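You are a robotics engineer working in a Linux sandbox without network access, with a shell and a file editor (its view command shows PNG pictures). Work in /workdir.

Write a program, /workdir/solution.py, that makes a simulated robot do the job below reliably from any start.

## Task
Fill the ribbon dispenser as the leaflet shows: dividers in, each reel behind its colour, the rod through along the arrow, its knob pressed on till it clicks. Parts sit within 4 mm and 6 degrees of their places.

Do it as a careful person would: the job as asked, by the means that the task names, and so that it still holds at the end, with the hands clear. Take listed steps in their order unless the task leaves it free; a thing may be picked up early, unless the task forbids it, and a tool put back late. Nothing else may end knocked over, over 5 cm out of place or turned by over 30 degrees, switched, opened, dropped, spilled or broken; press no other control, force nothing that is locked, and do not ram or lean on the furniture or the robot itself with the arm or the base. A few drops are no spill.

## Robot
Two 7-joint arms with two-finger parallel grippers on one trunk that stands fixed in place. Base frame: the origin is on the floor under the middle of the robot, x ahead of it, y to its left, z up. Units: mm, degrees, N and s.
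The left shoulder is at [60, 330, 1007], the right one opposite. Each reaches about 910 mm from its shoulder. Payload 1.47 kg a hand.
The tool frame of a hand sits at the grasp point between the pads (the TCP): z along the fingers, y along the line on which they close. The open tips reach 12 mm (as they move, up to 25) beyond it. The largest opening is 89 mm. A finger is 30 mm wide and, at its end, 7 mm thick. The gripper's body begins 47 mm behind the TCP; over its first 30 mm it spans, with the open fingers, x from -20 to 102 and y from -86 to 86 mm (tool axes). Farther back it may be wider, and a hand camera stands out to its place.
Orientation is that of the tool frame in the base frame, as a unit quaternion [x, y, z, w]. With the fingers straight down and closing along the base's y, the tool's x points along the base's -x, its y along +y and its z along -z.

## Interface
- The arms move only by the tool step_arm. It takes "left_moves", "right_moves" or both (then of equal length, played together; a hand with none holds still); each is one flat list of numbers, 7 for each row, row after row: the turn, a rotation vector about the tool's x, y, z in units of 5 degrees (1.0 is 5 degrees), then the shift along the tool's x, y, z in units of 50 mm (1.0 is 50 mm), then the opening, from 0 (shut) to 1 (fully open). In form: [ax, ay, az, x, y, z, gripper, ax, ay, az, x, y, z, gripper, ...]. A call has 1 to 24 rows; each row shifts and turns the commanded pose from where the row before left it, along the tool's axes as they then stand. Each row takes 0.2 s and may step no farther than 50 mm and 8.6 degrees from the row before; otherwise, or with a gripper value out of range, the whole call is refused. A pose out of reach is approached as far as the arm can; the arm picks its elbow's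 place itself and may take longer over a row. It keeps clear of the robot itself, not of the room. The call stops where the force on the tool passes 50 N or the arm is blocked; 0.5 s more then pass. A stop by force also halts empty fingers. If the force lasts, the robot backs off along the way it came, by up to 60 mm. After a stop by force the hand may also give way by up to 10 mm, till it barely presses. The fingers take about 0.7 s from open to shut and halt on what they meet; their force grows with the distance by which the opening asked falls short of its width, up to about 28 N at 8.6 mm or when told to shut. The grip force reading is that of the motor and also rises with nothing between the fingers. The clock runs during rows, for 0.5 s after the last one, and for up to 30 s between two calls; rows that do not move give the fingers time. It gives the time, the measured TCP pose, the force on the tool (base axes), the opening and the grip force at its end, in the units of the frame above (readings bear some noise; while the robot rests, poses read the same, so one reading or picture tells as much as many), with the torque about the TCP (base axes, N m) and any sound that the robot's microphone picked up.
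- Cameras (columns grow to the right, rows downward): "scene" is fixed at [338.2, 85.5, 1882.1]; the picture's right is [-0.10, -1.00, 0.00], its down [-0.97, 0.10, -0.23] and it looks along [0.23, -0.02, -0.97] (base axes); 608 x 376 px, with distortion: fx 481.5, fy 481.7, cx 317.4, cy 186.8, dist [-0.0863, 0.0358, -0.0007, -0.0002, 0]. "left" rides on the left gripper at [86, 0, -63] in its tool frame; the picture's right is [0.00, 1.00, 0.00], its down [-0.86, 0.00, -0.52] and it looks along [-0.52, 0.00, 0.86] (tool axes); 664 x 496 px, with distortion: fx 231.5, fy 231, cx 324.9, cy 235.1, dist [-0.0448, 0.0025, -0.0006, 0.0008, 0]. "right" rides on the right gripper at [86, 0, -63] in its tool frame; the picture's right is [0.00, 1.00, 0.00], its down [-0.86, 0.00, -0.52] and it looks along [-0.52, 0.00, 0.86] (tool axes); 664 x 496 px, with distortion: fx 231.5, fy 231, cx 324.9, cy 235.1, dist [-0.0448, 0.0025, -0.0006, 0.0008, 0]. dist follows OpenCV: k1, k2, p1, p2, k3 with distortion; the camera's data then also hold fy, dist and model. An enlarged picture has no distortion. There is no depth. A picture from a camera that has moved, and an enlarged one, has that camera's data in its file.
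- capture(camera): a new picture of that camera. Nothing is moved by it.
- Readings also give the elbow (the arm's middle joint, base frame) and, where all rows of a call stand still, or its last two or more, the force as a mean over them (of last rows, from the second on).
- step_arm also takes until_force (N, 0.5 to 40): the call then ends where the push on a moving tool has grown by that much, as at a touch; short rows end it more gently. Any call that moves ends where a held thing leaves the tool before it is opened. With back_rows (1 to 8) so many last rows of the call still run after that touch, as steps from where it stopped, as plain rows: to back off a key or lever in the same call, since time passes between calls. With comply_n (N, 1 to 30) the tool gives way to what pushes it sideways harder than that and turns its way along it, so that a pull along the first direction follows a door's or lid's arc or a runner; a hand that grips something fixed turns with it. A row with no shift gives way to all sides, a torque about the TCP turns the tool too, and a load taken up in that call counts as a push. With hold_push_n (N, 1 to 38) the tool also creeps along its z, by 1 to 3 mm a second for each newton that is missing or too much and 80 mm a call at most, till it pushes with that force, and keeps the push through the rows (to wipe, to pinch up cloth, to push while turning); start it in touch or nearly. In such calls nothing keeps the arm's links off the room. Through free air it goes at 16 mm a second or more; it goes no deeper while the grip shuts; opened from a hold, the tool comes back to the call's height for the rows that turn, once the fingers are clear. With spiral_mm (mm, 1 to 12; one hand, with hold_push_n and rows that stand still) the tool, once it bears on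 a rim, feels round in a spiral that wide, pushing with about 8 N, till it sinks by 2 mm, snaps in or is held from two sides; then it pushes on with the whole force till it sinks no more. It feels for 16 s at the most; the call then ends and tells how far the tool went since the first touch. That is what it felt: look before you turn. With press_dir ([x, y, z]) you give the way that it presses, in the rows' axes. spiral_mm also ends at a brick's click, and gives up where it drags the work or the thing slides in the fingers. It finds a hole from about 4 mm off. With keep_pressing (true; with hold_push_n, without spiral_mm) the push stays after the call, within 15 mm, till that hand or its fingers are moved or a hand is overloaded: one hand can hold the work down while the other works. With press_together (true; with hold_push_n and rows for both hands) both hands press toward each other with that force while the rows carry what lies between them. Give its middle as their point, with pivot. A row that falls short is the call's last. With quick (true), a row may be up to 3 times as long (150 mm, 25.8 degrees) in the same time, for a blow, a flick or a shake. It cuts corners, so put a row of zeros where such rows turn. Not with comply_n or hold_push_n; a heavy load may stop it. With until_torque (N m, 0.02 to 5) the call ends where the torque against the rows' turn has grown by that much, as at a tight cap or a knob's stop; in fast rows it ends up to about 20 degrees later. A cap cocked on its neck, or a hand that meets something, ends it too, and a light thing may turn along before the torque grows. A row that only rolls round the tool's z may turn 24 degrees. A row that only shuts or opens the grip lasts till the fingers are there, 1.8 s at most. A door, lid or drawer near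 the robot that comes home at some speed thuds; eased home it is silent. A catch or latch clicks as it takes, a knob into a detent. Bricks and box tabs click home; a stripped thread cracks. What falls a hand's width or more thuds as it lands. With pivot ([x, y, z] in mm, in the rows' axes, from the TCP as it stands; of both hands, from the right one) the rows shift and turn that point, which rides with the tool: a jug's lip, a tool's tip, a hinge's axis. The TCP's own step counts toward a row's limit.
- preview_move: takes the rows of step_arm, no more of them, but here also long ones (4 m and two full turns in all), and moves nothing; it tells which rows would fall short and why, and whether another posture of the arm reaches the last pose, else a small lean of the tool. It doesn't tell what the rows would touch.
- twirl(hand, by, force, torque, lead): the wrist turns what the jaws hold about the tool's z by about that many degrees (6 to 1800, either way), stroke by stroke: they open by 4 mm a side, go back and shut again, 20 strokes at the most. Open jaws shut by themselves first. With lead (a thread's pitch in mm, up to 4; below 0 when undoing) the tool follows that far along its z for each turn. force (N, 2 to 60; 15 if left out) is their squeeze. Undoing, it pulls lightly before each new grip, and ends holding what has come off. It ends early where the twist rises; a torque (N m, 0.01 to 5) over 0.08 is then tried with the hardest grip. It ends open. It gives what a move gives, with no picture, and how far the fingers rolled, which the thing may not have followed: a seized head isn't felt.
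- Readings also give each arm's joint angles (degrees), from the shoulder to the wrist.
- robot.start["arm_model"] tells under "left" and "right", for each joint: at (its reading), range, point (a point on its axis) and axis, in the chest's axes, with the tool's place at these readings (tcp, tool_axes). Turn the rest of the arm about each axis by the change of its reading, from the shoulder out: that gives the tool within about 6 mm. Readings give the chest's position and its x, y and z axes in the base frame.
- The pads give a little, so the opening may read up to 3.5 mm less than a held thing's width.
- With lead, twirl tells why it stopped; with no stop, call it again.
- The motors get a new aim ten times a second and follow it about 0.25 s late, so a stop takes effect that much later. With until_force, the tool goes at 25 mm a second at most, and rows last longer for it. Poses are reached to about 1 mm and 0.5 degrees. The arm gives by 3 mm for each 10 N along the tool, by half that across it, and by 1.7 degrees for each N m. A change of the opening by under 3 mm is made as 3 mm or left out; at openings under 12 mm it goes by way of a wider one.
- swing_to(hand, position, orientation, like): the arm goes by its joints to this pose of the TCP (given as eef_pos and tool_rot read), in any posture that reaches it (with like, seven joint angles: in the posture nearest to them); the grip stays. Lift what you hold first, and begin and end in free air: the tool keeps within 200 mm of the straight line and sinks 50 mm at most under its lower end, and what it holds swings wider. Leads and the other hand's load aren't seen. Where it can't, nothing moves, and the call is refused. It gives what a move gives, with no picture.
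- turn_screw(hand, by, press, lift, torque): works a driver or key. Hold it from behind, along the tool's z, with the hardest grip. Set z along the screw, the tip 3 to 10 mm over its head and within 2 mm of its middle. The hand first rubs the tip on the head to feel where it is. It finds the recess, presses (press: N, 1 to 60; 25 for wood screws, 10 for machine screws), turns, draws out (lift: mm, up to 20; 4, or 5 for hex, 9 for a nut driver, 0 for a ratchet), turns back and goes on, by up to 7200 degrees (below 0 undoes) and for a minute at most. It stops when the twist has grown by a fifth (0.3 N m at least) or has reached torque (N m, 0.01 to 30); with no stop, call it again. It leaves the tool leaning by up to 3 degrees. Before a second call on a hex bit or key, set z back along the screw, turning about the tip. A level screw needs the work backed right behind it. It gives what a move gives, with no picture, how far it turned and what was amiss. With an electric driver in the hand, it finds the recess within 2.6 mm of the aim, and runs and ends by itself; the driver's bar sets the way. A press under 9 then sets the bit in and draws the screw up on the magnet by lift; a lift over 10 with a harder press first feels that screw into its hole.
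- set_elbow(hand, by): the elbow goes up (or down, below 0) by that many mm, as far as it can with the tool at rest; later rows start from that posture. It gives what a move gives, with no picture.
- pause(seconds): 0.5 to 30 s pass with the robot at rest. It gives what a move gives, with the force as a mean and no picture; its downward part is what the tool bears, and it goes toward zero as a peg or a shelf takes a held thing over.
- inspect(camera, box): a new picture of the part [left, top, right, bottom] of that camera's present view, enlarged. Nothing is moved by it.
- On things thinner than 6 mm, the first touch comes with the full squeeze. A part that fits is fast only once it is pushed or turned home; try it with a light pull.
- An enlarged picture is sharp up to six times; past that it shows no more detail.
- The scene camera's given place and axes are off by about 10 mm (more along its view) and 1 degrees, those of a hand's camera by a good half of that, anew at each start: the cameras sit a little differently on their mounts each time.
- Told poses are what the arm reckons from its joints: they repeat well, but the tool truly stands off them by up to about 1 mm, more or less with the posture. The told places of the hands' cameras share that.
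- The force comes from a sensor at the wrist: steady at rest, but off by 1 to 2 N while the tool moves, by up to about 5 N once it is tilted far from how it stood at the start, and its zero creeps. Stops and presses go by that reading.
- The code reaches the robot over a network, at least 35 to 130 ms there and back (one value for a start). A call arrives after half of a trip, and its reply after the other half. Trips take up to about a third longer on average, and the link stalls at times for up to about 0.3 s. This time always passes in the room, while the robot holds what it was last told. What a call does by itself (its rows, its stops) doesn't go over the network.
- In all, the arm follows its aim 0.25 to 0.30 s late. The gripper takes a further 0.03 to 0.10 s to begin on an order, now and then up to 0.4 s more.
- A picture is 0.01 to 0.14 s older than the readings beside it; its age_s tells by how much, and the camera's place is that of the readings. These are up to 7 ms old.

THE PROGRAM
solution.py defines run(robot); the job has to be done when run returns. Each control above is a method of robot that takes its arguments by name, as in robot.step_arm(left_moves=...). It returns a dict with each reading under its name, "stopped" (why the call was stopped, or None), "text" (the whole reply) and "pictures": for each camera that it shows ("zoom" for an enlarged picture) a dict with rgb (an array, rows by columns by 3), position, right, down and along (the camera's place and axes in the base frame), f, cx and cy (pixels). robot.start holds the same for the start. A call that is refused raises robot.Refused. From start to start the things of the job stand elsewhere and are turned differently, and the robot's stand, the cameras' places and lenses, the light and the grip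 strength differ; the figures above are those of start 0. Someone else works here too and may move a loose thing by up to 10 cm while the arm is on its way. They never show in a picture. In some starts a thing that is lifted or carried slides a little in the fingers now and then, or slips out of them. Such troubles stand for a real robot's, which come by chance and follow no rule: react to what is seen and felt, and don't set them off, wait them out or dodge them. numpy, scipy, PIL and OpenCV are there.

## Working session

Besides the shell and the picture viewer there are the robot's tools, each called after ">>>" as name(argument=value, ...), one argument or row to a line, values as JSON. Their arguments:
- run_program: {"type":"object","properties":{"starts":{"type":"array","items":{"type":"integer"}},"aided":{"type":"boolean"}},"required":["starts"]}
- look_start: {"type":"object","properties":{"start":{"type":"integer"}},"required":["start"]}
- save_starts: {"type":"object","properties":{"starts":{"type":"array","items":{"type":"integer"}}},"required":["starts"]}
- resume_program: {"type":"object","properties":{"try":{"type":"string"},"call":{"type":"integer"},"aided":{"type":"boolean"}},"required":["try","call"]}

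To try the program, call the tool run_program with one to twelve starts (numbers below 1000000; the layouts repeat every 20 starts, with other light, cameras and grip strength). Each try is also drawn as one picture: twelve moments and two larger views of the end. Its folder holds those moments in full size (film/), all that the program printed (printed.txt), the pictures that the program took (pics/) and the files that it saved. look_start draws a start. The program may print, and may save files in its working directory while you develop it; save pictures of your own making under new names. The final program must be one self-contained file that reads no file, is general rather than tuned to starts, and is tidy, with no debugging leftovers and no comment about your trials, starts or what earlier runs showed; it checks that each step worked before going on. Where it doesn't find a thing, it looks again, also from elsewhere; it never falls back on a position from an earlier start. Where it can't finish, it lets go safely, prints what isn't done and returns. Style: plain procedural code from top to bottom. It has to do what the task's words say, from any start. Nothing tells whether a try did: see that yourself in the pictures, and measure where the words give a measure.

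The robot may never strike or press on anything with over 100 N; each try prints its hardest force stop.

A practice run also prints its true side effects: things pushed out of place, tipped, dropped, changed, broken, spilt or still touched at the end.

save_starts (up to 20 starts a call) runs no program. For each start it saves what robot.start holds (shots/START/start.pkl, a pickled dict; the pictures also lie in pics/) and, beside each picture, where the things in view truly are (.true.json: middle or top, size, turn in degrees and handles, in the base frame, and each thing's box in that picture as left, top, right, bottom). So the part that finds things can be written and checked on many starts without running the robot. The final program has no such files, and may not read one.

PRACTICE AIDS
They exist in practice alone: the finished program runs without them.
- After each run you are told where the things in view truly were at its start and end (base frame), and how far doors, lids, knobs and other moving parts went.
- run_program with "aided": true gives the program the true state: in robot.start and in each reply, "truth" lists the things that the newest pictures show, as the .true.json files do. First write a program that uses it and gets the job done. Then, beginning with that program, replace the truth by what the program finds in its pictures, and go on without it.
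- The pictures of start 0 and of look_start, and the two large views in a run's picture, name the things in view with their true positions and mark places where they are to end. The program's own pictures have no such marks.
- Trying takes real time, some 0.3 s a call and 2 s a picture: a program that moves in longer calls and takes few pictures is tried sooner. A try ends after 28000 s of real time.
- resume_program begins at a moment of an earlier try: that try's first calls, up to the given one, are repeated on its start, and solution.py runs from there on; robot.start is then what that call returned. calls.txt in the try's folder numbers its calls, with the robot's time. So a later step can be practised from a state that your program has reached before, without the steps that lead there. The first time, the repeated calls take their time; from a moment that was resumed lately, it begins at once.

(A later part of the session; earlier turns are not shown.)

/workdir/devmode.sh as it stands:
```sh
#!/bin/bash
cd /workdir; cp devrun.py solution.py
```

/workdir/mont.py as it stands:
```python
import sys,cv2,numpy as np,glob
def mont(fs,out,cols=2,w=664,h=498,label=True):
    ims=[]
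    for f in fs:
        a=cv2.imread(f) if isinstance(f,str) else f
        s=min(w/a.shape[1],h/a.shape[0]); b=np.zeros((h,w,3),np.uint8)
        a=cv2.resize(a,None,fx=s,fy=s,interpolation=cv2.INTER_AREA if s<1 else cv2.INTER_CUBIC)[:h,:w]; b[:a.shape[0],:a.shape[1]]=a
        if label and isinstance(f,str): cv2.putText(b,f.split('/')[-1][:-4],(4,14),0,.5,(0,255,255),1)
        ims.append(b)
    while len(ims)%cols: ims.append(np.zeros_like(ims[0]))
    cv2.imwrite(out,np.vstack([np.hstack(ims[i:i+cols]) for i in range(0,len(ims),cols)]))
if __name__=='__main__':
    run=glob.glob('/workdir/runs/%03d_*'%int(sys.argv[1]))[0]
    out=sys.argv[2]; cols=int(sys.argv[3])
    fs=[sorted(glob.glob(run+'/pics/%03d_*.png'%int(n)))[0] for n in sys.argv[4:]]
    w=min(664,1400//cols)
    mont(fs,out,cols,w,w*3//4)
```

```bash
cd /workdir; cat src/d_find.py; cat src/z_run.py; sed -n 1,30p src/f_steps.py
```

```text
# ---------------------------------------------------------------- finding things

# For each kind of part: which hand puts it in, with which grip on what width; its width across, its play in the seat
# and how far from there along the rod's line it comes free; the ways in which it may lie about; how else it can be
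# pinched (the middle, closing along y, the width and how far the tips go past it), and be put on the mat.
KINDS = {
    "divider": {"shape": DIVIDER, "colour": "brown", "hand": "left", "grip": grasp((0, 0, -6), 90, 15, 4),
                "width": 4, "across": 61.8, "play": (2, 1, 1, 1, 2, 1), "entry": 0,
                "tilts": (0, 90, 25, 45, 65), "spins": (0, 90, 180, 270), "step": 15, "patch": (10, 18, 0.12),
                "pinches": ((pose((0, 0, -6)), 61.8, 3), (pose((0, 0, -3), (0, 0, 90)), 4, 0),
                            (pose((0, 0, -3), (90, 0, 0)), 46, 3)),
                "rests": ((0, 0, 0), (0, 90, 0), (0, -90, 0), (90, 0, 0), (-90, 0, 0))},
    "reel": {"shape": REEL, "hand": "right", "grip": grasp((0, 0, -8.5), 180, 0, 52),
             "width": 52, "across": 52, "play": (3, 1, 1, 0, 3, 4), "entry": 0,
             "tilts": (0, 90, 22, 45, 68), "spins": (0,), "step": 15, "patch": (10, 18, 0.12),
             "pinches": ((pose(), 52, 11), (pose(turn=(0, 0, 90)), 20, 3)),
             "rests": ((0, 0, 0), (0, 90, 0), (0, -90, 0))},
    "rod": {"shape": ROD, "colour": "timber", "hand": "left", "grip": grasp((-7, 0, -8), 180, 0, 22),
            "width": 22, "across": 22, "play": (3, 0.5, 0.5, 0, 0.2, 0.2), "entry": -ROD_LENGTH - 25,
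            "tilts": (0,), "spins": (0,), "step": 3, "patch": (5, 10, 0.6), "pinches": (), "rests": ()},
    "knob": {"shape": KNOB, "colour": "brown", "hand": "right", "grip": grasp((8, 0, -5.3), 180, 15, 22),
             "width": 22, "across": 22, "play": (3, 0.5, 0.5, 0, 1, 1), "entry": 24,
             "tilts": (0, 90, 45), "spins": (0,), "step": 15, "patch": (5, 13, 0.5),
             "pinches": ((pose(), 22, 5),), "rests": ((0, 0, 0), (0, 90, 0), (0, -90, 0))},
    "frame": {"shape": FRAME, "colour": "frame", "width": 74, "tilts": (0,), "spins": (0,), "step": 4,
              "patch": (30, 90, 0.12)}}
CELL = 4
GRID = np.stack(np.meshgrid(np.arange(100, 1000, CELL), np.arange(-900, 900, CELL), indexing="ij"), -1)


def new_part(name, kind, x, y, **more):
    """A part with its seat along the frame, and the place across the table where the search for it begins."""
    near = np.array([STATE["front"] + 170, y])
    return {**KINDS[kind], "name": name, "kind": kind, "seat": pose((x, 0, 0)), "near": near, "nudges": 0, **more}


def cells(points):
    index = np.round((points[..., :2] - GRID[0, 0]) / CELL).astype(int)
    return tuple(np.moveaxis(np.clip(index, 0, np.array(GRID.shape[:2]) - 1), -1, 0))


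def over_frame(points, margin):
    """Which points lie over the frame, or that near to it."""
    local = (points[..., :2] - STATE["frame"][:2, 3]) @ STATE["frame"][:2, :2]
    return (abs(local) < (HALF + margin, 37 + margin)).all(-1)


def in_line(margin):
    """The cells of the table over which the rod comes in and the knob is put on."""
    local = apply(inv(STATE["workplace"]), np.dstack([GRID, np.full(GRID.shape[:2], STATE["table"])]))
    return (abs(local[..., 1]) < margin) & (-HALF - ROD_LENGTH - 80 < local[..., 0]) & (local[..., 0] < HALF + 60)


def assembly(but=None):
    """The shapes and poses of the frame and of what sits in it, and of what the hands hold."""
    things = [(part, STATE["frame"] @ part["seat"]) for part in STATE["seated"].values()]
    things += [(part, tool(hand) @ held) for hand, (part, held) in STATE["held"].items()]
    return [(part["shape"], at) for part, at in things if part["name"] != but]


def overlook(hand, y, ahead=120, box=(90, 0, 574, 363)):
    """Look down on the table. Note by the colours how high things stand: mat, tray floor, rims and racks, or parts."""
    park(OTHER[hand])
    travel(hand, aimed((STATE["front"] + ahead, y, STATE["table"] + 280), 0, 24 - 0.075 * ahead), 89)
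    view = look(hand, box=box)
    points = np.dstack([GRID, np.full(GRID.shape[:2], STATE["table"])])
    pixels = project(view, points)
    seen = ((pixels > 20) & (pixels < view["size"] - 20)).all(2)
    for shape, at in view["hidden by"]:
        seen[seen] = ~blocked(shape, apply(inv(at), points[seen]), apply(inv(at), view["camera"][:3, 3]))
    tall = cv2.GaussianBlur(np.max([tint(view, colour) for colour in ("brown", *RIBBONS)], axis=0), (0, 0), 2)
    mat, (_, saturation, value) = tint(view, "mat") > 0.5, cv2.split(view["hsv"])
    bright = value > 1.2 * value[mat].sum() / max(mat.sum(), 1)
    low = np.float32(np.select([mat, saturation > 0.18, bright], [0, 29, 14], 3))
    STATE["heights"][seen] = np.where(sample(tall, pixels) > 0.3, 62, cv2.medianBlur(sample(low, pixels), 3))[seen]
    return view


def survey():
    """Find the table's front edge, its two ends and the foot of the leaflet; look again if little was seen."""
    mat = np.zeros(GRID.shape[:2], bool)
    for _ in range(3):
        for hand in HANDS:
            overlook(hand, SIDE[hand] * 230, box=(0, 0, 664, 496))
            mat |= cv2.morphologyEx(np.uint8(STATE["heights"] < 1), cv2.MORPH_OPEN, np.ones((3, 3), np.uint8)) > 0
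        STATE["heights"] = np.where(mat, 0, np.maximum(STATE["heights"], 3))
        x, y = GRID[mat].T
        if (abs(y) < 150).sum() < 200:
            raise RuntimeError("the mat is not to be seen")
        ends = [x[y == line].max() for line in np.unique(y[abs(y) < 150])]
        STATE.update(front=np.percentile(x, 0.5) - 15, back=np.percentile(ends, 30), wall=np.percentile(y, 99.5),
                     end=np.percentile(y, 0.2) - 15)
        if STATE["back"] > STATE["front"] + 320:
            break


def guesses(view, part):
    """For each patch of the part's colour on the table, the poses whose silhouettes suit it best.
    The rod is looked for by its brown head. A part that was in the hand may have fallen into the frame, so
    what lies there comes first then, and otherwise last."""
    image = tint(view, part["colour"]).copy()
    for shape, at in assembly(part["name"]) if part["kind"] != "frame" else ():
        if shape is not FRAME:
            image[silhouette(view, shape, at, 0, view["size"]) > 0] = 0
    sign = {"frame": tint(view, "timber"), "rod": image * tint(view, "brown")}.get(part["kind"], image)
    blur, reach, least = part["patch"]
    heat = cv2.GaussianBlur(sign, (0, 0), blur)
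    peaks = np.argwhere((heat == cv2.dilate(heat, np.ones((2 * blur + 1,) * 2, np.uint8))) & (heat > least))
    turns = [pose(turn=(0, 0, yaw)) @ pose(turn=(0, tilt, 0)) @ pose(turn=(spin, 0, 0))
             for tilt in part["tilts"] for spin in part["spins"] for yaw in range(0, 360, part["step"])]
    turns = [shifted(m, (0, 0, STATE["table"] + 3 - lowest(part["shape"], m))) for m in turns]
    found = []
    for x, y, _ in on_level(view, peaks[:, ::-1], STATE["table"] + 25):
        if STATE["front"] < x < STATE["back"] + 20 and STATE["end"] < y < STATE["wall"]:
            tried = [likeness(view, image, part["shape"], shifted(m, (x, y, 0)), reach) for m in turns]
            tried.sort(key=lambda t: -t[0] - 0.08 * rests(t[1]))
            if tried[0][0] > 0.35:
                poses = [at for score, at in tried if score > 0.6 * tried[0][0]]
                stray = (part["kind"] != "frame" and over_frame(poses[0][:3, 3], 0)) * (1 if "taken" in part else -1)
                found.append((tried[0][0] + 0.4 * stray - norm(part["near"] - (x, y)) / 600, poses))
    return [poses for _, poses in sorted(found, key=lambda f: -f[0])]


def rests(at, within=3):
    """Whether a part stands upright or lies flat, rather than leans."""
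    return max(at[2, 2], abs(at[2, 0])) > np.cos(np.radians(within))


def levelled(at):
    """The nearest pose that stands upright or lies flat."""
    axis = max(at[:3, 2], at[:3, 0], -at[:3, 0], key=lambda a: a[2])
    return pose(at[:3, 3], unit(np.cross(axis, (0, 0, 1))) * lean_of(axis)) @ pose(turn=turn_of(at))


def doubt(part, at, level):
    """The freedom of a fit, in the part's axes. What rests on something keeps near its height and stays level."""
    if part["kind"] == "rod":
        return level, level, level / 2, 0, 3, level / 2
    if not rests(at):
        return np.full(6, level)
    upward = abs(at[2, :3])
    return (*level - (level - 2.5) * upward, *0.5 + level * 0.7 * upward)


def hiders(part, at):
    """What may hide a part: the assembly, and the rack of a standing divider."""
    return assembly(part["name"]) + [(RACK, at)] * int(part["kind"] == "divider" and at[2, 2] > 0.95)


def novelty(views, at, others):
    """The share of a divider's edges that show, in any colour, where the frame and what sits in it have none."""
    shown = count = 0
    for view in views:
        m = match_edges(view, DIVIDER, at, "brown", 0.7, [*others, *view["hidden by"]])
        count += max(0.8 * len(seen_edges(view, DIVIDER, at, ())[0]), 8)
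        if "known" not in view:
            view["known"] = np.vstack([np.hstack(seen_edges(view, *other, ())[1:3]) for other in others])
        if m:
            gaps, normals = (m["pixels"][:, None] - view["known"][:, :2]) / m["zoom"][0], view["known"][:, 2:]
            old = (abs((gaps * normals).sum(2)) < 1.2) & (np.linalg.norm(gaps, axis=2) < 3.5)
            new = ~(old & (abs(m["normals"] @ normals.T) > 0.94)).any(1)
            shown += (new & (m["sharp"] > 0.5) & (abs(m["offset"]) < 1.2 * m["zoom"])).sum()
    return min(shown / count, 1)


def judge(views, part, guess):
    """Fit a guess to the views; what comes out nearly level is tried again as level.
    Gives the pose and a score that is high where all of it is seen and makes sense."""
    at, share = fit([(view, part["shape"]) for view in views], guess, doubt(part, guess, 12), part["colour"],
                    (8,) + COARSE, hiders(part, guess))
    if rests(at, 6) and not rests(guess):
        return judge(views, part, levelled(at))
    points = apply(at, part["shape"]["edges"][:, :3])
    pixels = project(views[0], points)
    share *= min(1, 0.3 + ((pixels > 0) & (pixels < views[0]["size"])).all(1).mean())
    if part["kind"] == "rod":
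        head = silhouette(views[0], KNOB, at @ pose((-9, 0, 0)), 0, views[0]["size"]) > 0
        share *= min(1, 1.4 * tint(views[0], "brown")[head].sum() / max(head.sum(), 1))
    inside = part["kind"] not in ("frame", "rod") and over_frame(at[:3, 3], -10)
    if inside and part["kind"] == "divider":
        share = 0.3 * share + 0.75 * novelty(views, at, assembly(part["name"]))
    possible = 10 * inside - 6 < lowest(part["shape"], at) - STATE["table"] < 70
    for shape, m in assembly(part["name"]) if part["kind"] != "frame" else ():
        possible &= not overlaps(shape, m, points, -3) and (shape is not part["shape"] or norm((m - at)[:3, 3]) > 8)
        possible &= shape is not DIVIDER or not all(overlaps(shape, m @ pose((x, 0, -3)), points, -1) for x in (-3, 3))
    return at, possible * (share + 0.1 * rests(guess))


def recognise(views, part, poses):
    """Judge the best few unlike poses. While none is plainly right, try more: slid along, nearer, in any attitude.
    The knob looks much the same from all sides, so it is always tried turned too."""
    found = [judge(views, part, guess) for guess in unlike(poses)]
    if part["kind"] == "knob":
        at = max(found, key=lambda f: f[1])[0]
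        found += [judge(views, part, pose(at[:3, 3], (0, 0, yaw))) for yaw in range(0, 180, 30)]
    for last in (False, True):
        at, score = max(found, key=lambda f: f[1])
        if score > 0.97:
            break
        if part["kind"] == "frame":
            tries = [at @ pose((x, 0, 0)) for x in (-13, 13, -26, 26, -39, 39)]
        elif last and part["rests"]:
            tries = unlike(rummage(views, part["shape"], part["colour"], at[:3, 3], assembly(part["name"])))
        else:
            ways = [(at, -7), (at, 7), (at, 14), (levelled(at), 0), (levelled(at), 14)]
            tries = [shifted(m, d * unit((views[0]["camera"] - m)[:3, 3])) for m, d in ways]
        found += [judge(views, part, guess) for guess in tries]
    return max(found, key=lambda f: f[1])


def unlike(poses):
    """The first few poses that are turned differently."""
    chosen = []
    for at in poses:
        if len(chosen) < 6 and all(abs(at[:3, 0] @ m[:3, 0]) < 0.95 or abs(at[:3, 2] @ m[:3, 2]) < 0.9 for m in chosen):
            chosen.append(at)
    return chosen


def review(view, part, at):
    """Fit a part again to a close view. It has to be where it was found; what leans needs the earlier views too.
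    A divider in its rack shows little of itself from there, so it keeps the heading that it was found with."""
    others, freedom = hiders(part, at), np.array(doubt(part, at, 4))
    if rests(at):
        freedom *= np.repeat((0.5, 0.1 if part["kind"] == "divider" else 1), 3)
        return fit([(view, part["shape"])], at, freedom, part["colour"], COARSE[3:], others)
    share = fit([(view, part["shape"])], at, freedom, part["colour"], COARSE[1:], others)[1]
    sights = [(v, part["shape"]) for v in (view, *STATE["views"])]
    return fit(sights, at, freedom, part["colour"], COARSE[2:], others)[0], share


def find(part):
    """Search the table for a part, beginning where it should be, and see it from two sides."""
    places = part["near"][1] + np.array([70, -100, 240, -270, 410, -440, 580, -610, 750])
    for ahead, y in product((120, 50), dict.fromkeys(np.clip(places, STATE["end"] + 130, STATE["wall"] - 130))):
        hand = "left" if y > 0 else "right"
        for poses in guesses(overlook(hand, y, ahead), part)[:4]:
            views = [look(hand, part["shape"], poses[0], 25)]
            at, share = recognise(views, part, poses)
            if share < 0.45:
                continue
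            seen_from = views[0]["camera"][1, 3] - at[1, 3]
            aside = at[1, 3] + 95 * (-np.sign(seen_from) if abs(seen_from) > 40 else SIDE[hand])
            aside = aside if aside < STATE["wall"] - 110 else at[1, 3] - 95
            inside = over_frame(at[:3, 3], 0) and part["kind"] != "frame"
            move(hand, aimed((STATE["front"] + (30 if inside else 100), aside, STATE["table"] + 190), 0, 15))
            views.append(look(hand, part["shape"], at, 25))
            at, share = recognise(views, part, [at] + poses)
            if share > 0.62:
                part["near"], STATE["views"] = at[:2, 3], views
                return at
            overlook(hand, y, ahead)
    raise RuntimeError(f"the {part['name']} is not to be found")


def fit_frame(views, spreads=COARSE):
    freedom = (4, 4, 1, 0.15, 0.15, 3) if spreads is COARSE else (1, 1, 1, 0.15, 0.15, 0.5)
    return fit([(view, FRAME) for view in views], STATE["frame"], freedom, "frame", spreads, assembly("frame"))


def sight_frame(hand, before, margin):
    """Look at the frame where it stood; it may have slid along. Gives the view, its pose and how well that fits."""
    view = look(hand, FRAME, before, margin)
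    for reach in (16, 48):
        tries = [before @ pose((x, 0, 0)) for x in sorted(range(-reach, reach + 1, 8), key=abs)]
        at, share = best_fit([(view, FRAME)], tries, (4, 4, 1, 0.15, 0.15, 3), "frame", assembly("frame"))
        if share > 0.75:
            break
    return view, at, share


def locate_frame(hand, least=0.6):
    """Fit the frame where it was last seen; it has to be there still."""
    view, at, share = sight_frame(hand, STATE["frame"], 28)
    if share < least:
        raise RuntimeError("the frame is not where it was")
    STATE["frame"] = at
    return view


def witness(hand, shape, at):
    """A close picture by the free hand, its camera placed by the frame so that it agrees with the other arm's."""
    frame = STATE["frame"]
    views = [locate_frame(hand), look(hand, shape, at, 22)]
    offset = frame @ inv(fit_frame(views, FINE)[0])
    if norm(apply(offset, frame[:3, 3]) - frame[:3, 3]) > 5:
        raise RuntimeError("the two cameras see the frame at different places")
    STATE["frame"] = frame
    return [{**view, "camera": offset @ view["camera"]} for view in views]


def vantages(target, ways, distance):
    """Each hand and tool pose from which the target can be seen in one of these ways: heading, slope and upward."""
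    places = [viewpoint(target, heading, slope, distance, upward) for heading, slope, upward in ways]
    hands = [next((hand for hand in (HANDS if m[1, 3] > 0 else HANDS[::-1]) if reaches(hand, m)), None) for m in places]
    return [(hand, m) for hand, m in zip(hands, places) if hand and not snags(m, 89, STATE["heights"]) + failures(m)]


def read_label():
    """Read the frame's -y side. Gives the colours along its x and which way the arrow points, or None."""
    heading = bearing(STATE["frame"][:3, 1])
    ways = ((heading, 45, 15), (heading + 180, -46, 33), (heading + 180, -36, 30), (heading, 35, 15))
    for hand, place in vantages(apply(STATE["frame"], (0, -37, -20)), ways, 230)[:2]:
        park(OTHER[hand])
        travel(hand, place, 89)
        view = locate_frame(hand, 0.45)
        spots = np.array([(x, -37, z) for x in (-8, -4, 0, 4, 8) for z in (-22, -20, -18)])
        pixels = project(view, apply(STATE["frame"], spots + np.outer(BAYS, (1, 0, 0))[:, None]))
        rgb = np.median(sample(view["rgb"], pixels), axis=1)
        hue, saturation, _ = cv2.cvtColor(rgb[None], cv2.COLOR_RGB2HSV)[0].T
        misses = abs(wrap(hue[:, None] - [COLOURS[colour][0] for colour in RIBBONS]))
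        order = linear_sum_assignment(misses ** 2)[1]
        if misses[range(6), order].max() > 20 or saturation.min() < 0.25:
            continue
        spots = np.array([(x, -37, z) for z in np.arange(-35, -26, 0.5) for x in (37, 38, 39, 40, 41)])
        ends = sample(view["hsv"], project(view, apply(STATE["frame"], [spots * (k, 1, 1) for k in (1, -1)])))[..., 2]
        ink = 1 - ends.mean(1) / np.percentile(ends, 90, axis=1)
        if abs(ink[0] - ink[1]) > 0.06:
            return [RIBBONS[i] for i in order], np.sign(ink[0] - ink[1])
    return None


def face_hole(part, at):
    """Look at the ends of the lying knob, as far as a camera gets to them, and turn its pose so the hole is at -x."""
    if abs(at[2, 0]) > 0.6:
        return at
    votes = []
    for sign, end in ((1, at), (-1, at @ ABOUT)):
        ways = [(bearing(end[:3, 0]) + turn, slope, upward) for turn, slope, upward in
                ((0, 40, 5), (180, -38, 30), (25, 40, 5), (-25, 40, 5), (0, 28, 5), (135, -40, 30), (225, -40, 30))]
        for hand, place in vantages(at[:3, 3], ways, 220)[:1]:
            park(OTHER[hand])
            travel(hand, place, 89)
            view = look(hand, KNOB, end, 15)
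            end, share = fit([(view, KNOB)], end, (4, 4, 3, 0, 2, 6), "brown", COARSE, assembly(part["name"]))
            rings = [[(-9.5, r * np.cos(a), r * np.sin(a)) for a in np.linspace(0, np.pi, 9)] for r in (2.5, 7.2)]
            middle, ring = np.median(sample(view["hsv"], project(view, apply(end, rings)))[..., 2], axis=1)
            votes += [sign * (0.72 - middle / ring)] * (share > 0.4)
    if not votes:
        raise RuntimeError("the knob's ends are not to be seen")
    return at if sum(votes) > 0 else at @ ABOUT


def begin(robot):
    STATE.clear()
    STATE.update(robot=robot, reading=dict(robot.start), heard="", table=740.0, front=380, seated={}, held={},
                 failed=[], threaded=False, frame=pose((500, 0, 776), (0, 0, -90)), workplace=pose(),
                 heights=np.full(GRID.shape[:2], 62.0), opening={hand: 1.0 for hand in HANDS},
                 mount={hand: MOUNT for hand in HANDS}, white={hand: np.ones(3, np.float32) for hand in HANDS})
    STATE["aim"] = {hand: tool(hand) for hand in HANDS}


def persist(step, *arguments):
    """Do a step; after a trouble, let go and begin it anew."""
    for _ in range(6):
        try:
            return step(*arguments)
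        except TROUBLES as trouble:
            let_go(trouble)
    raise RuntimeError("too many troubles")


def install(part, parts):
    """Put the part in, and look whether it and those before it sit in their places; in doubt, from both sides."""
    steps = {"divider": insert_divider, "reel": insert_reel, "rod": insert_rod, "knob": press_knob}
    hands = [part["hand"]]
    try:
        steps[part["kind"]](part)
        hands.append(OTHER[part["hand"]])
    except TROUBLES as trouble:
        let_go(trouble)
    for hand in hands:
        persist(check, hand, parts)
        if part["name"] in STATE["seated"]:
            break


def run(robot):
    begin(robot)
    parts, tries = [], []
    try:
        for hand in HANDS:
            park(OTHER[hand])
            persist(calibrate, hand)
        colours = persist(prepare)
        persist(overview, "left")
        left, right = STATE["workplace"][1, 3] + (260, -270)
        parts += [new_part(f"divider {n}", "divider", x, left) for n, x in enumerate(SLOTS[::-1], 1)]
        parts += [new_part(f"{colour} reel", "reel", x, right, colour=colour) for colour, x in zip(colours, BAYS)]
        knob = new_part("knob", "knob", HALF + 10.5, left)
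        parts += [new_part("rod", "rod", -HALF, left, knob=knob), knob]
        while missing := [index for index, part in enumerate(parts) if part["name"] not in STATE["seated"]]:
            tries.append(missing[0])
            if tries.count(missing[0]) > 8:
                raise RuntimeError(f"the {parts[missing[0]]['name']} does not go into its place")
            install(parts[missing[0]], parts[:max(tries) + 1])
        print("The dispenser is filled.")
    except TROUBLES as trouble:
        undone = [part["name"] for part in parts if part["name"] not in STATE["seated"]] or ["everything"]
        print(f"Stopped: {trouble}. Not done: {', '.join(undone)}.")
    try:
        let_go()
    except TROUBLES as trouble:
        print(f"The hands are not clear: {trouble}.")


# ---------------------------------------------------------------- the steps of the job

def find_frame():
    """Search for the frame; its x stays at the end that it was nearer to."""
    part = new_part("frame", "frame", 0, STATE["frame"][1, 3])
    at = find(part)
    at = at if at[:3, 0] @ STATE["frame"][:3, 0] > 0 else at @ ABOUT
    STATE["frame"], STATE["seated"]["frame"] = pose(at[:3, 3], (0, 0, bearing(at[:3, 0]))), part


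def workplace():
    """Where the frame is filled: between the trays, arrow to the right, its line passing beside the rod's forks."""
    survey()
    band = abs(GRID[:, 0, 0] - STATE["front"] - 190) < 110
    beside = ~over_frame(GRID[band], 15)
    covered = (beside & (STATE["heights"][band] > 1)).sum(0) > 0.6 * beside.sum(0)
    trays = GRID[0, binary_opening(covered, np.ones(15)), 1]
    middles = ((trays[1:] + trays[:-1]) / 2)[np.diff(trays) > 2 * HALF]
    if not len(middles):
        raise RuntimeError("there is no room between the trays")
    middle = min(middles, key=lambda y: abs(y - STATE["frame"][1, 3]))
    places = [pose((STATE["forks"] + x, middle + y, STATE["table"] + AXIS), (0, 0, -90))
              for x in (50, -55) for y in (0, -10, 10)]
    ends = [(KINDS[kind], pose((x, 0, 50))) for kind, x in (("divider", SLOTS[-1]), ("reel", BAYS[0]))]
    return min(places, key=lambda at: max(605, *(stretch(kind["hand"], at @ end @ kind["grip"]) for kind, end in ends)))


def move_frame():
```

```bash
cd /workdir; cat runs/036_start214/printed.txt; cat devrun.py; cat inject_off.json; ls runs/036_start214 runs/036_start214/pics | head -60
```

```text
Trouble: the frame has been moved.
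Trouble: the frame has been moved.
Trouble: the frame has been moved.
Trouble: the frame has been moved.
Trouble: the frame has been moved.
Trouble: the frame does not stay in its place.
Trouble: the frame has been moved.
Trouble: the frame has been moved.
The dispenser is filled.
import sys; sys.path.insert(0,'/workdir')
import dev; dev.hook()
def run(robot):
    try: dev.sol.run(robot)
    except KeyboardInterrupt: pass
{"seed":1,"divider":0.4,"lift":0,"carry":1,"end":0.65,"max":2,"stop":"insert_reel"}
runs/036_start214:
calls.txt
film
film.png
pics
printed.txt
solution.py

runs/036_start214/pics:
000_left.json
000_left.png
000_right.json
000_right.png
000_scene.json
000_scene.png
006_zoom.json
006_zoom.png
008_zoom.json
008_zoom.png
010_zoom.json
010_zoom.png
013_zoom.json
013_zoom.png
015_zoom.json
015_zoom.png
021_zoom.json
021_zoom.png
023_zoom.json
023_zoom.png
025_zoom.json
025_zoom.png
028_zoom.json
028_zoom.png
030_zoom.json
030_zoom.png
036_zoom.json
036_zoom.png
042_zoom.json
042_zoom.png
048_zoom.json
048_zoom.png
055_zoom.json
055_zoom.png
061_zoom.json
061_zoom.png
062_zoom.json
062_zoom.png
064_zoom.json
064_zoom.png
068_zoom.json
068_zoom.png
069_zoom.json
069_zoom.png
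072_zoom.json
072_zoom.png
076_zoom.json
076_zoom.png
081_zoom.json
081_zoom.png
087_zoom.json
```

```bash
cd /workdir; echo '{"stop":"insert_divider"}' > inject.json; ./devmode.sh; cat dev.py | head -150; cat lg.sh lg2.sh
```

```text
"""development helpers: loads src/*.py into one namespace"""
import glob,pickle,sys,time,types,os,linecache
from mont import mont
def source(): return ''.join(open(f).read() for f in sorted(glob.glob('/workdir/%s/*.py'%os.environ.get('SRC','src'))))
sol=types.ModuleType('sol'); _s=source(); linecache.cache['sol']=(len(_s),None,_s.splitlines(True),'sol'); exec(compile(_s,'sol','exec'),sol.__dict__)
globals().update({k:v for k,v in sol.__dict__.items() if not k.startswith('__')})
np.set_printoptions(precision=2,suppress=True,linewidth=200)
def overlay(v,items,scale=1):
    a=np.clip(v['rgb'],0,255).astype(np.uint8)[...,::-1].copy()
    if scale!=1: a=cv2.resize(a,None,fx=scale,fy=scale,interpolation=cv2.INTER_CUBIC)
    for s,M,*o in items:
        P,u,n,out=sol.seen_edges(v,s,M,list(o[0] if o else [])+list(v.get('hidden by',[])))
        for p,m,k in zip(u,n,out):
            t=m[::-1]*[1,-1]*1.5; p=(p+.5)*scale-.5
            cv2.line(a,tuple(((p-t)*16).astype(int)),tuple(((p+t)*16).astype(int)),(255,0,255) if k else (255,255,0),1,cv2.LINE_AA,4)
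    return a
def fmt(M): return '[%.1f %.1f %.1f|%.1f %.1f %.1f]'%(*M[:3,3],*Rotation.from_matrix(M[:3,:3]).as_euler('xyz',degrees=True))
def fmte(M): return '[%.2f %.2f %.2f|%.2f %.2f %.2f]'%(*M[:3,3],*turn_of(M))
D={'n':0,'fit':0,'truth':[],'f':None,'views':{}}
def log(*a):
    if D['f'] is None: D['f']=open('log.txt','w',buffering=1); print(os.getcwd(),file=D['f'])
    print(*a,file=D['f'])
def name_of(s): return next((k for k in('FRAME','DIVIDER','REEL','ROD','KNOB') if getattr(sol,k) is s),'shape')
def caller():
    return next(sys._getframe(k).f_code.co_name for k in range(3,9) if sys._getframe(k).f_code.co_name not in('go','steer','f','jaws','move'))
def hook():
    import warnings; warnings.simplefilter('ignore'); cv2.setNumThreads(1)
    o=dict(sol.__dict__); os.makedirs('ov',exist_ok=True)
    import json,random
    INJ=json.load(open('/workdir/inject.json')) if os.path.exists('/workdir/inject.json') else {}
    def inject(kw):
        st=[f.f_code.co_name for f,_ in __import__('traceback').walk_stack(None)]
        hand=next(k[:-6] for k in kw if k.endswith('_moves'))
        if 'carry' not in st or hand not in sol.STATE['held'] or 'let_go' in st: return False
        if 'rng' not in D: D['rng']=random.Random(str(sol.STATE['robot'].start['right_eef_pos'])+str(INJ.get('seed'))); D['drops']={}
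        kind=sol.STATE['held'][hand][0]['kind']; rows=np.reshape(kw[hand+'_moves'],(-1,7)); R=D['rng']
        if D['drops'].get(kind,0)>=INJ.get('max',1) or R.random()>INJ.get(kind,0)*(INJ.get('lift',1) if 'lift' in st else INJ.get('carry',1)): return False
        k=len(rows) if 'lift' in st or R.random()<INJ.get('end',.5) else R.randint(2,len(rows)); D['drops'][kind]=D['drops'].get(kind,0)+1
        w=min((reading(hand,'gripper_width')+R.uniform(9,14))/89,1)
        o['call']('step_arm',**{hand+'_moves':rows[:k].ravel().tolist()}); D['n']+=1
        kw[hand+'_moves']=[0,0,0,0,0,0,w]*3+[0]*21; log('INJECT',kind,'lift' if 'lift' in st else 'carry',D['n']+1); print('(injected drop: %s)'%kind); return True
    def call(name,**kw):
        hit=name=='step_arm' and INJ and inject(kw)
        r=o['call'](name,**kw); D['n']+=1
        if hit: r['stopped']='injected'
        if r.get('truth') is not None and r.get('pictures'): 
            D['truth']=r['truth']; K=D.setdefault('known',[])
            for t in r['truth']:
                same=[k for k in K if k[0]==t['name']]; c=np.array(t['centre']); row=[t['name'],c,t.get('yaw'),t.get('tilt')]
                k=min(same,key=lambda k:norm(k[1]-c)) if same else None
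                if k is None or norm(k[1]-c)>4:
                    if k is not None and 'divider' not in t['name']: K[:]=[u for u in K if u is not k]
                    K.append(row); log('   TRUE',D['n'],t['name'],t['centre'],t.get('yaw'),t.get('tilt'),'new' if k is None else 'was %s'%k[1])
        if r.get('stopped') or 'sound' in r.get('text','').lower() or 'heard' in r.get('text','').lower(): log('   ! call',D['n'],r.get('stopped'),[l for l in r['text'].splitlines() if 'sound' in l.lower() or 'heard' in l.lower()])
        return r
    def move(hand,*goals,**kw):
        ok=o['move'](hand,*goals,**kw); M=tool(hand); j=reading(hand,'joint angles')
        e=''
        if goals: e='err %s %s'%(M[:3,3]-goals[-1][:3,3],turn_of(M@inv(goals[-1])))
        log(' c%d %s %s:'%(D['n'],caller(),hand[0]),M[:3,3].round(1),'h%.0f'%wrap(heading_of(M)),e,'w',reading(hand,'gripper_width'),'F',reading(hand,'ft_force'),'j',np.round(j).astype(int),'' if ok else 'STOP')
        return ok
    def look(hand,*a,**kw):
        v=o['look'](hand,*a,**kw); v['n']=D['n']; v['truth']=D['truth']; v['hand']=hand
        pickle.dump({**v,'rgb':cv2.imencode('.png',np.clip(v['rgb'],0,255).round().astype(np.uint8))[1],'hsv':None,'over frame':None,'tints':{},'state':{k:STATE.get(k) for k in('front','back','wall','end','table','frame','middle','workplace')},'seated':[(p['name'],p['kind'],p['seat']) for p in STATE['seated'].values()],'tool':tool(hand),'w':reading(hand,'gripper_width')},open('ov/%03d.pkl'%D['n'],'wb'))
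        return v
    def fit(sights,at,freedom,colour,spreads,others=()):
        M,q=o['fit'](sights,at,freedom,colour,spreads,others); who=sys._getframe(1).f_code.co_name
        who=sys._getframe(2).f_code.co_name if who in('<genexpr>','fit_frame') else who
        if who in('best_fit','recognise','judge'): return M,q
        if who=='check': D.setdefault('chk',[]).append('%.2f/%.1f'%(q,norm((inv(at)@M)[:3,3]))); return M,q
        return report(who,sights,at,colour,others,M,q)
    def best_fit(sights,guesses,freedom,colour,others=()):
        M,q=o['best_fit'](sights,guesses,freedom,colour,others); return report(sys._getframe(1).f_code.co_name.replace('sight_frame','locate_frame:'+sys._getframe(3).f_code.co_name),sights,guesses[0],colour,others,M,q)
    def recognise(views,part,poses):
        M,q=o['recognise'](views,part,poses); return report('recognise',[(v,part['shape']) for v in views],poses[0],part['colour'],sol.assembly(part['name']),M,q)
    def report(who,sights,at,colour,others,M,q):
        D['fit']+=1; nm=name_of(sights[0][1])
        key={'FRAME':'frame','DIVIDER':'divider','REEL':colour+' satin','ROD':'ribbon rod','KNOB':'knob'}.get(nm,'?')
        c=apply(M,[(0,0,-8) if nm=='FRAME' else (0,0,-3) if nm=='DIVIDER' else (118.5,0,0) if nm=='ROD' else (0,0,0)])[0]
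        T=sorted([t for t in sights[-1][0].get('truth') or [] if key in t['name']],key=lambda t:norm(t['centre']-c))
        log(' fit%d %s %s pics %s q%.2f'%(D['fit'],who,nm,[v['n'] for v,_ in sights],q),fmt(M),'moved',fmte(inv(at)@M),('vs truth %s yaw %s tilt %s'%((c-T[0]['centre']).round(1),T[0].get('yaw'),T[0].get('tilt'))) if T else '')
        for v,s in sights: cv2.imwrite('ov/f%03d_%03d.jpg'%(D['fit'],v['n']),overlay(v,[(s,M,others)]))
        return M,q
    sol.call,sol.move,sol.look,sol.fit,sol.best_fit,sol.recognise=call,move,look,fit,best_fit,recognise
    def loud(*a): print(*a); log('PRINT',*a)
    sol.print=loud
    def traced(n):
        def f(*a,**k):
            if n==INJ.get('stop'): print('(dev stop)'); raise KeyboardInterrupt
            log('>>',n,*[x['name'] if isinstance(x,dict) and 'name' in x else x for x in a if isinstance(x,(str,dict))]); r=o[n](*a,**k)
            if n=='read_label': log('<<',n,r)
            if n=='check': log('<< check',len(STATE['seated'])-1,*D.pop('chk',[]))
            if n=='survey': log('<<',[(k,round(STATE[k])) for k in('front','back','wall','end')])
            if n in('workplace','free_spot','find','face_hole'): log('<<',n,None if r is None else fmt(r))
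            return r
        return f
    for n in('survey','find','read_label','workplace','move_frame','check','insert_divider','insert_reel','insert_rod','clear_line','take','free_spot','put_down','let_go','face_hole','nudge','make_room','start_rod','press_knob'): setattr(sol,n,traced(n))
    globals().update(call=call,move=move,look=look,fit=fit)
def loadview(run,n):
    v=pickle.load(open('%s/ov/%03d.pkl'%(run,n),'rb')); v['rgb']=cv2.imdecode(v['rgb'],1).astype(np.float32)
    v['hsv']=cv2.cvtColor(cv2.GaussianBlur(v['rgb'],(0,0),.9)/255,cv2.COLOR_RGB2HSV); v['size']=np.array(v['rgb'].shape[1::-1])
    v['over frame']=sol.silhouette(v,sol.FRAME,v['state']['frame'],0,v['size'])>0; return v
#!/bin/bash
# lg.sh RUN START FROM TO : compact log
awk "/$3/,/${4:-ZZZZ}/" /workdir/runs/$(printf %03d $1)_start$2/log.txt | grep -v -E '^ c[0-9]+ (travel|calibrate|release) ' | sed 's/the force on the tool changed.*got/F/; s/ j \[.*\]//; s/\] \[[^]]*\] w/] w/; s/ moved \[[^]]*\]//; s/ vs truth/ vs/; s/  */ /g' | cut -c1-${W:-170}
#!/bin/bash
# terse log: lg2.sh RUN START FROM TO
W=400 /workdir/lg.sh "$@" | grep -v -E ' judge |witness FRAME|insert_divider FRAME|^ c[0-9]+ find|^>> let_go|^>> find|^>> free_spot' | sed -E 's/ err \[[^]]*\]//; s/; the commanded.*//; s/ pics / /; s/ yaw / y/; s/ tilt / t/; s/ribbon //; s/DIVIDER/DIV/; s/\.0\b//g' | awk '/locate_frame/ && !/q0.[0-7]/{next} {print}' | cut -c1-${W:-130}
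```

>>> run_program(
  starts=[214],
  aided=true,
)

```text
start 214: the program ran to its end; ended at 367 s after 260 calls; force stops 0; side effects: none; picture: runs/037_start214/film.png
truly, at the start (base frame, mm): dispenser frame middle [638.0, -15.0, 768.0], turned -175.0 degrees; ribbon divider middle [737.0, 426.0, 768.0], turned -90.0 degrees; ribbon divider middle [737.0, 378.0, 768.0], turned -90.0 degrees; ribbon divider middle [737.0, 330.0, 768.0], turned -90.0 degrees; ribbon divider middle [737.0, 282.0, 768.0], turned -90.0 degrees; ribbon divider middle [737.0, 234.0, 768.0], turned -90.0 degrees; blue satin reel middle [716.0, -243.0, 771.0], turned -175.0 degrees; yellow satin reel middle [612.0, -327.0, 771.0], turned -175.0 degrees; red satin reel middle [600.0, -177.0, 771.0], turned -175.0 degrees; green satin reel middle [709.0, -168.0, 771.0], turned -175.0 degrees; purple satin reel middle [722.0, -318.0, 771.0], turned -175.0 degrees; orange satin reel middle [606.0, -252.0, 771.0], turned -175.0 degrees; ribbon rod middle [644.0, 330.0, 763.0], turned 0.0 degrees; rod end knob middle [585.0, 290.0, 762.0], turned -82.0 degrees; white reel tray middle [676.0, -246.0, 746.0], turned -85.0 degrees
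truly, at the end (base frame, mm): dispenser frame middle [590.0, 21.0, 768.0], turned -90.0 degrees; ribbon divider middle [737.0, 426.0, 768.0], turned -90.0 degrees; ribbon divider middle [737.0, 378.0, 768.0], turned -90.0 degrees; ribbon divider middle [737.0, 330.0, 768.0], turned -90.0 degrees; ribbon divider middle [737.0, 282.0, 768.0], turned -90.0 degrees; ribbon divider middle [737.0, 234.0, 768.0], turned -90.0 degrees; blue satin reel middle [716.0, -243.0, 771.0], turned -175.0 degrees; yellow satin reel middle [612.0, -327.0, 771.0], turned -175.0 degrees; red satin reel middle [600.0, -177.0, 771.0], turned -175.0 degrees; green satin reel middle [709.0, -168.0, 771.0], turned -175.0 degrees; purple satin reel middle [722.0, -318.0, 771.0], turned -175.0 degrees; orange satin reel middle [606.0, -252.0, 771.0], turned -175.0 degrees; ribbon rod middle [644.0, 330.0, 763.0], turned 0.0 degrees; rod end knob middle [585.0, 290.0, 762.0], turned -82.0 degrees; pink parts tray middle [685.0, 330.0, 752.0], turned -90.0 degrees; white reel tray middle [676.0, -246.0, 746.0], turned -85.0 degrees
Trouble: the frame has been moved.
Trouble: the frame has been moved.
Trouble: the frame has been moved.
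Trouble: the frame has been moved.
Trouble: the frame has been moved.
Trouble: the frame does not stay in its place.
Trouble: the frame has been moved.
Trouble: the frame has been moved.
(dev stop)
```

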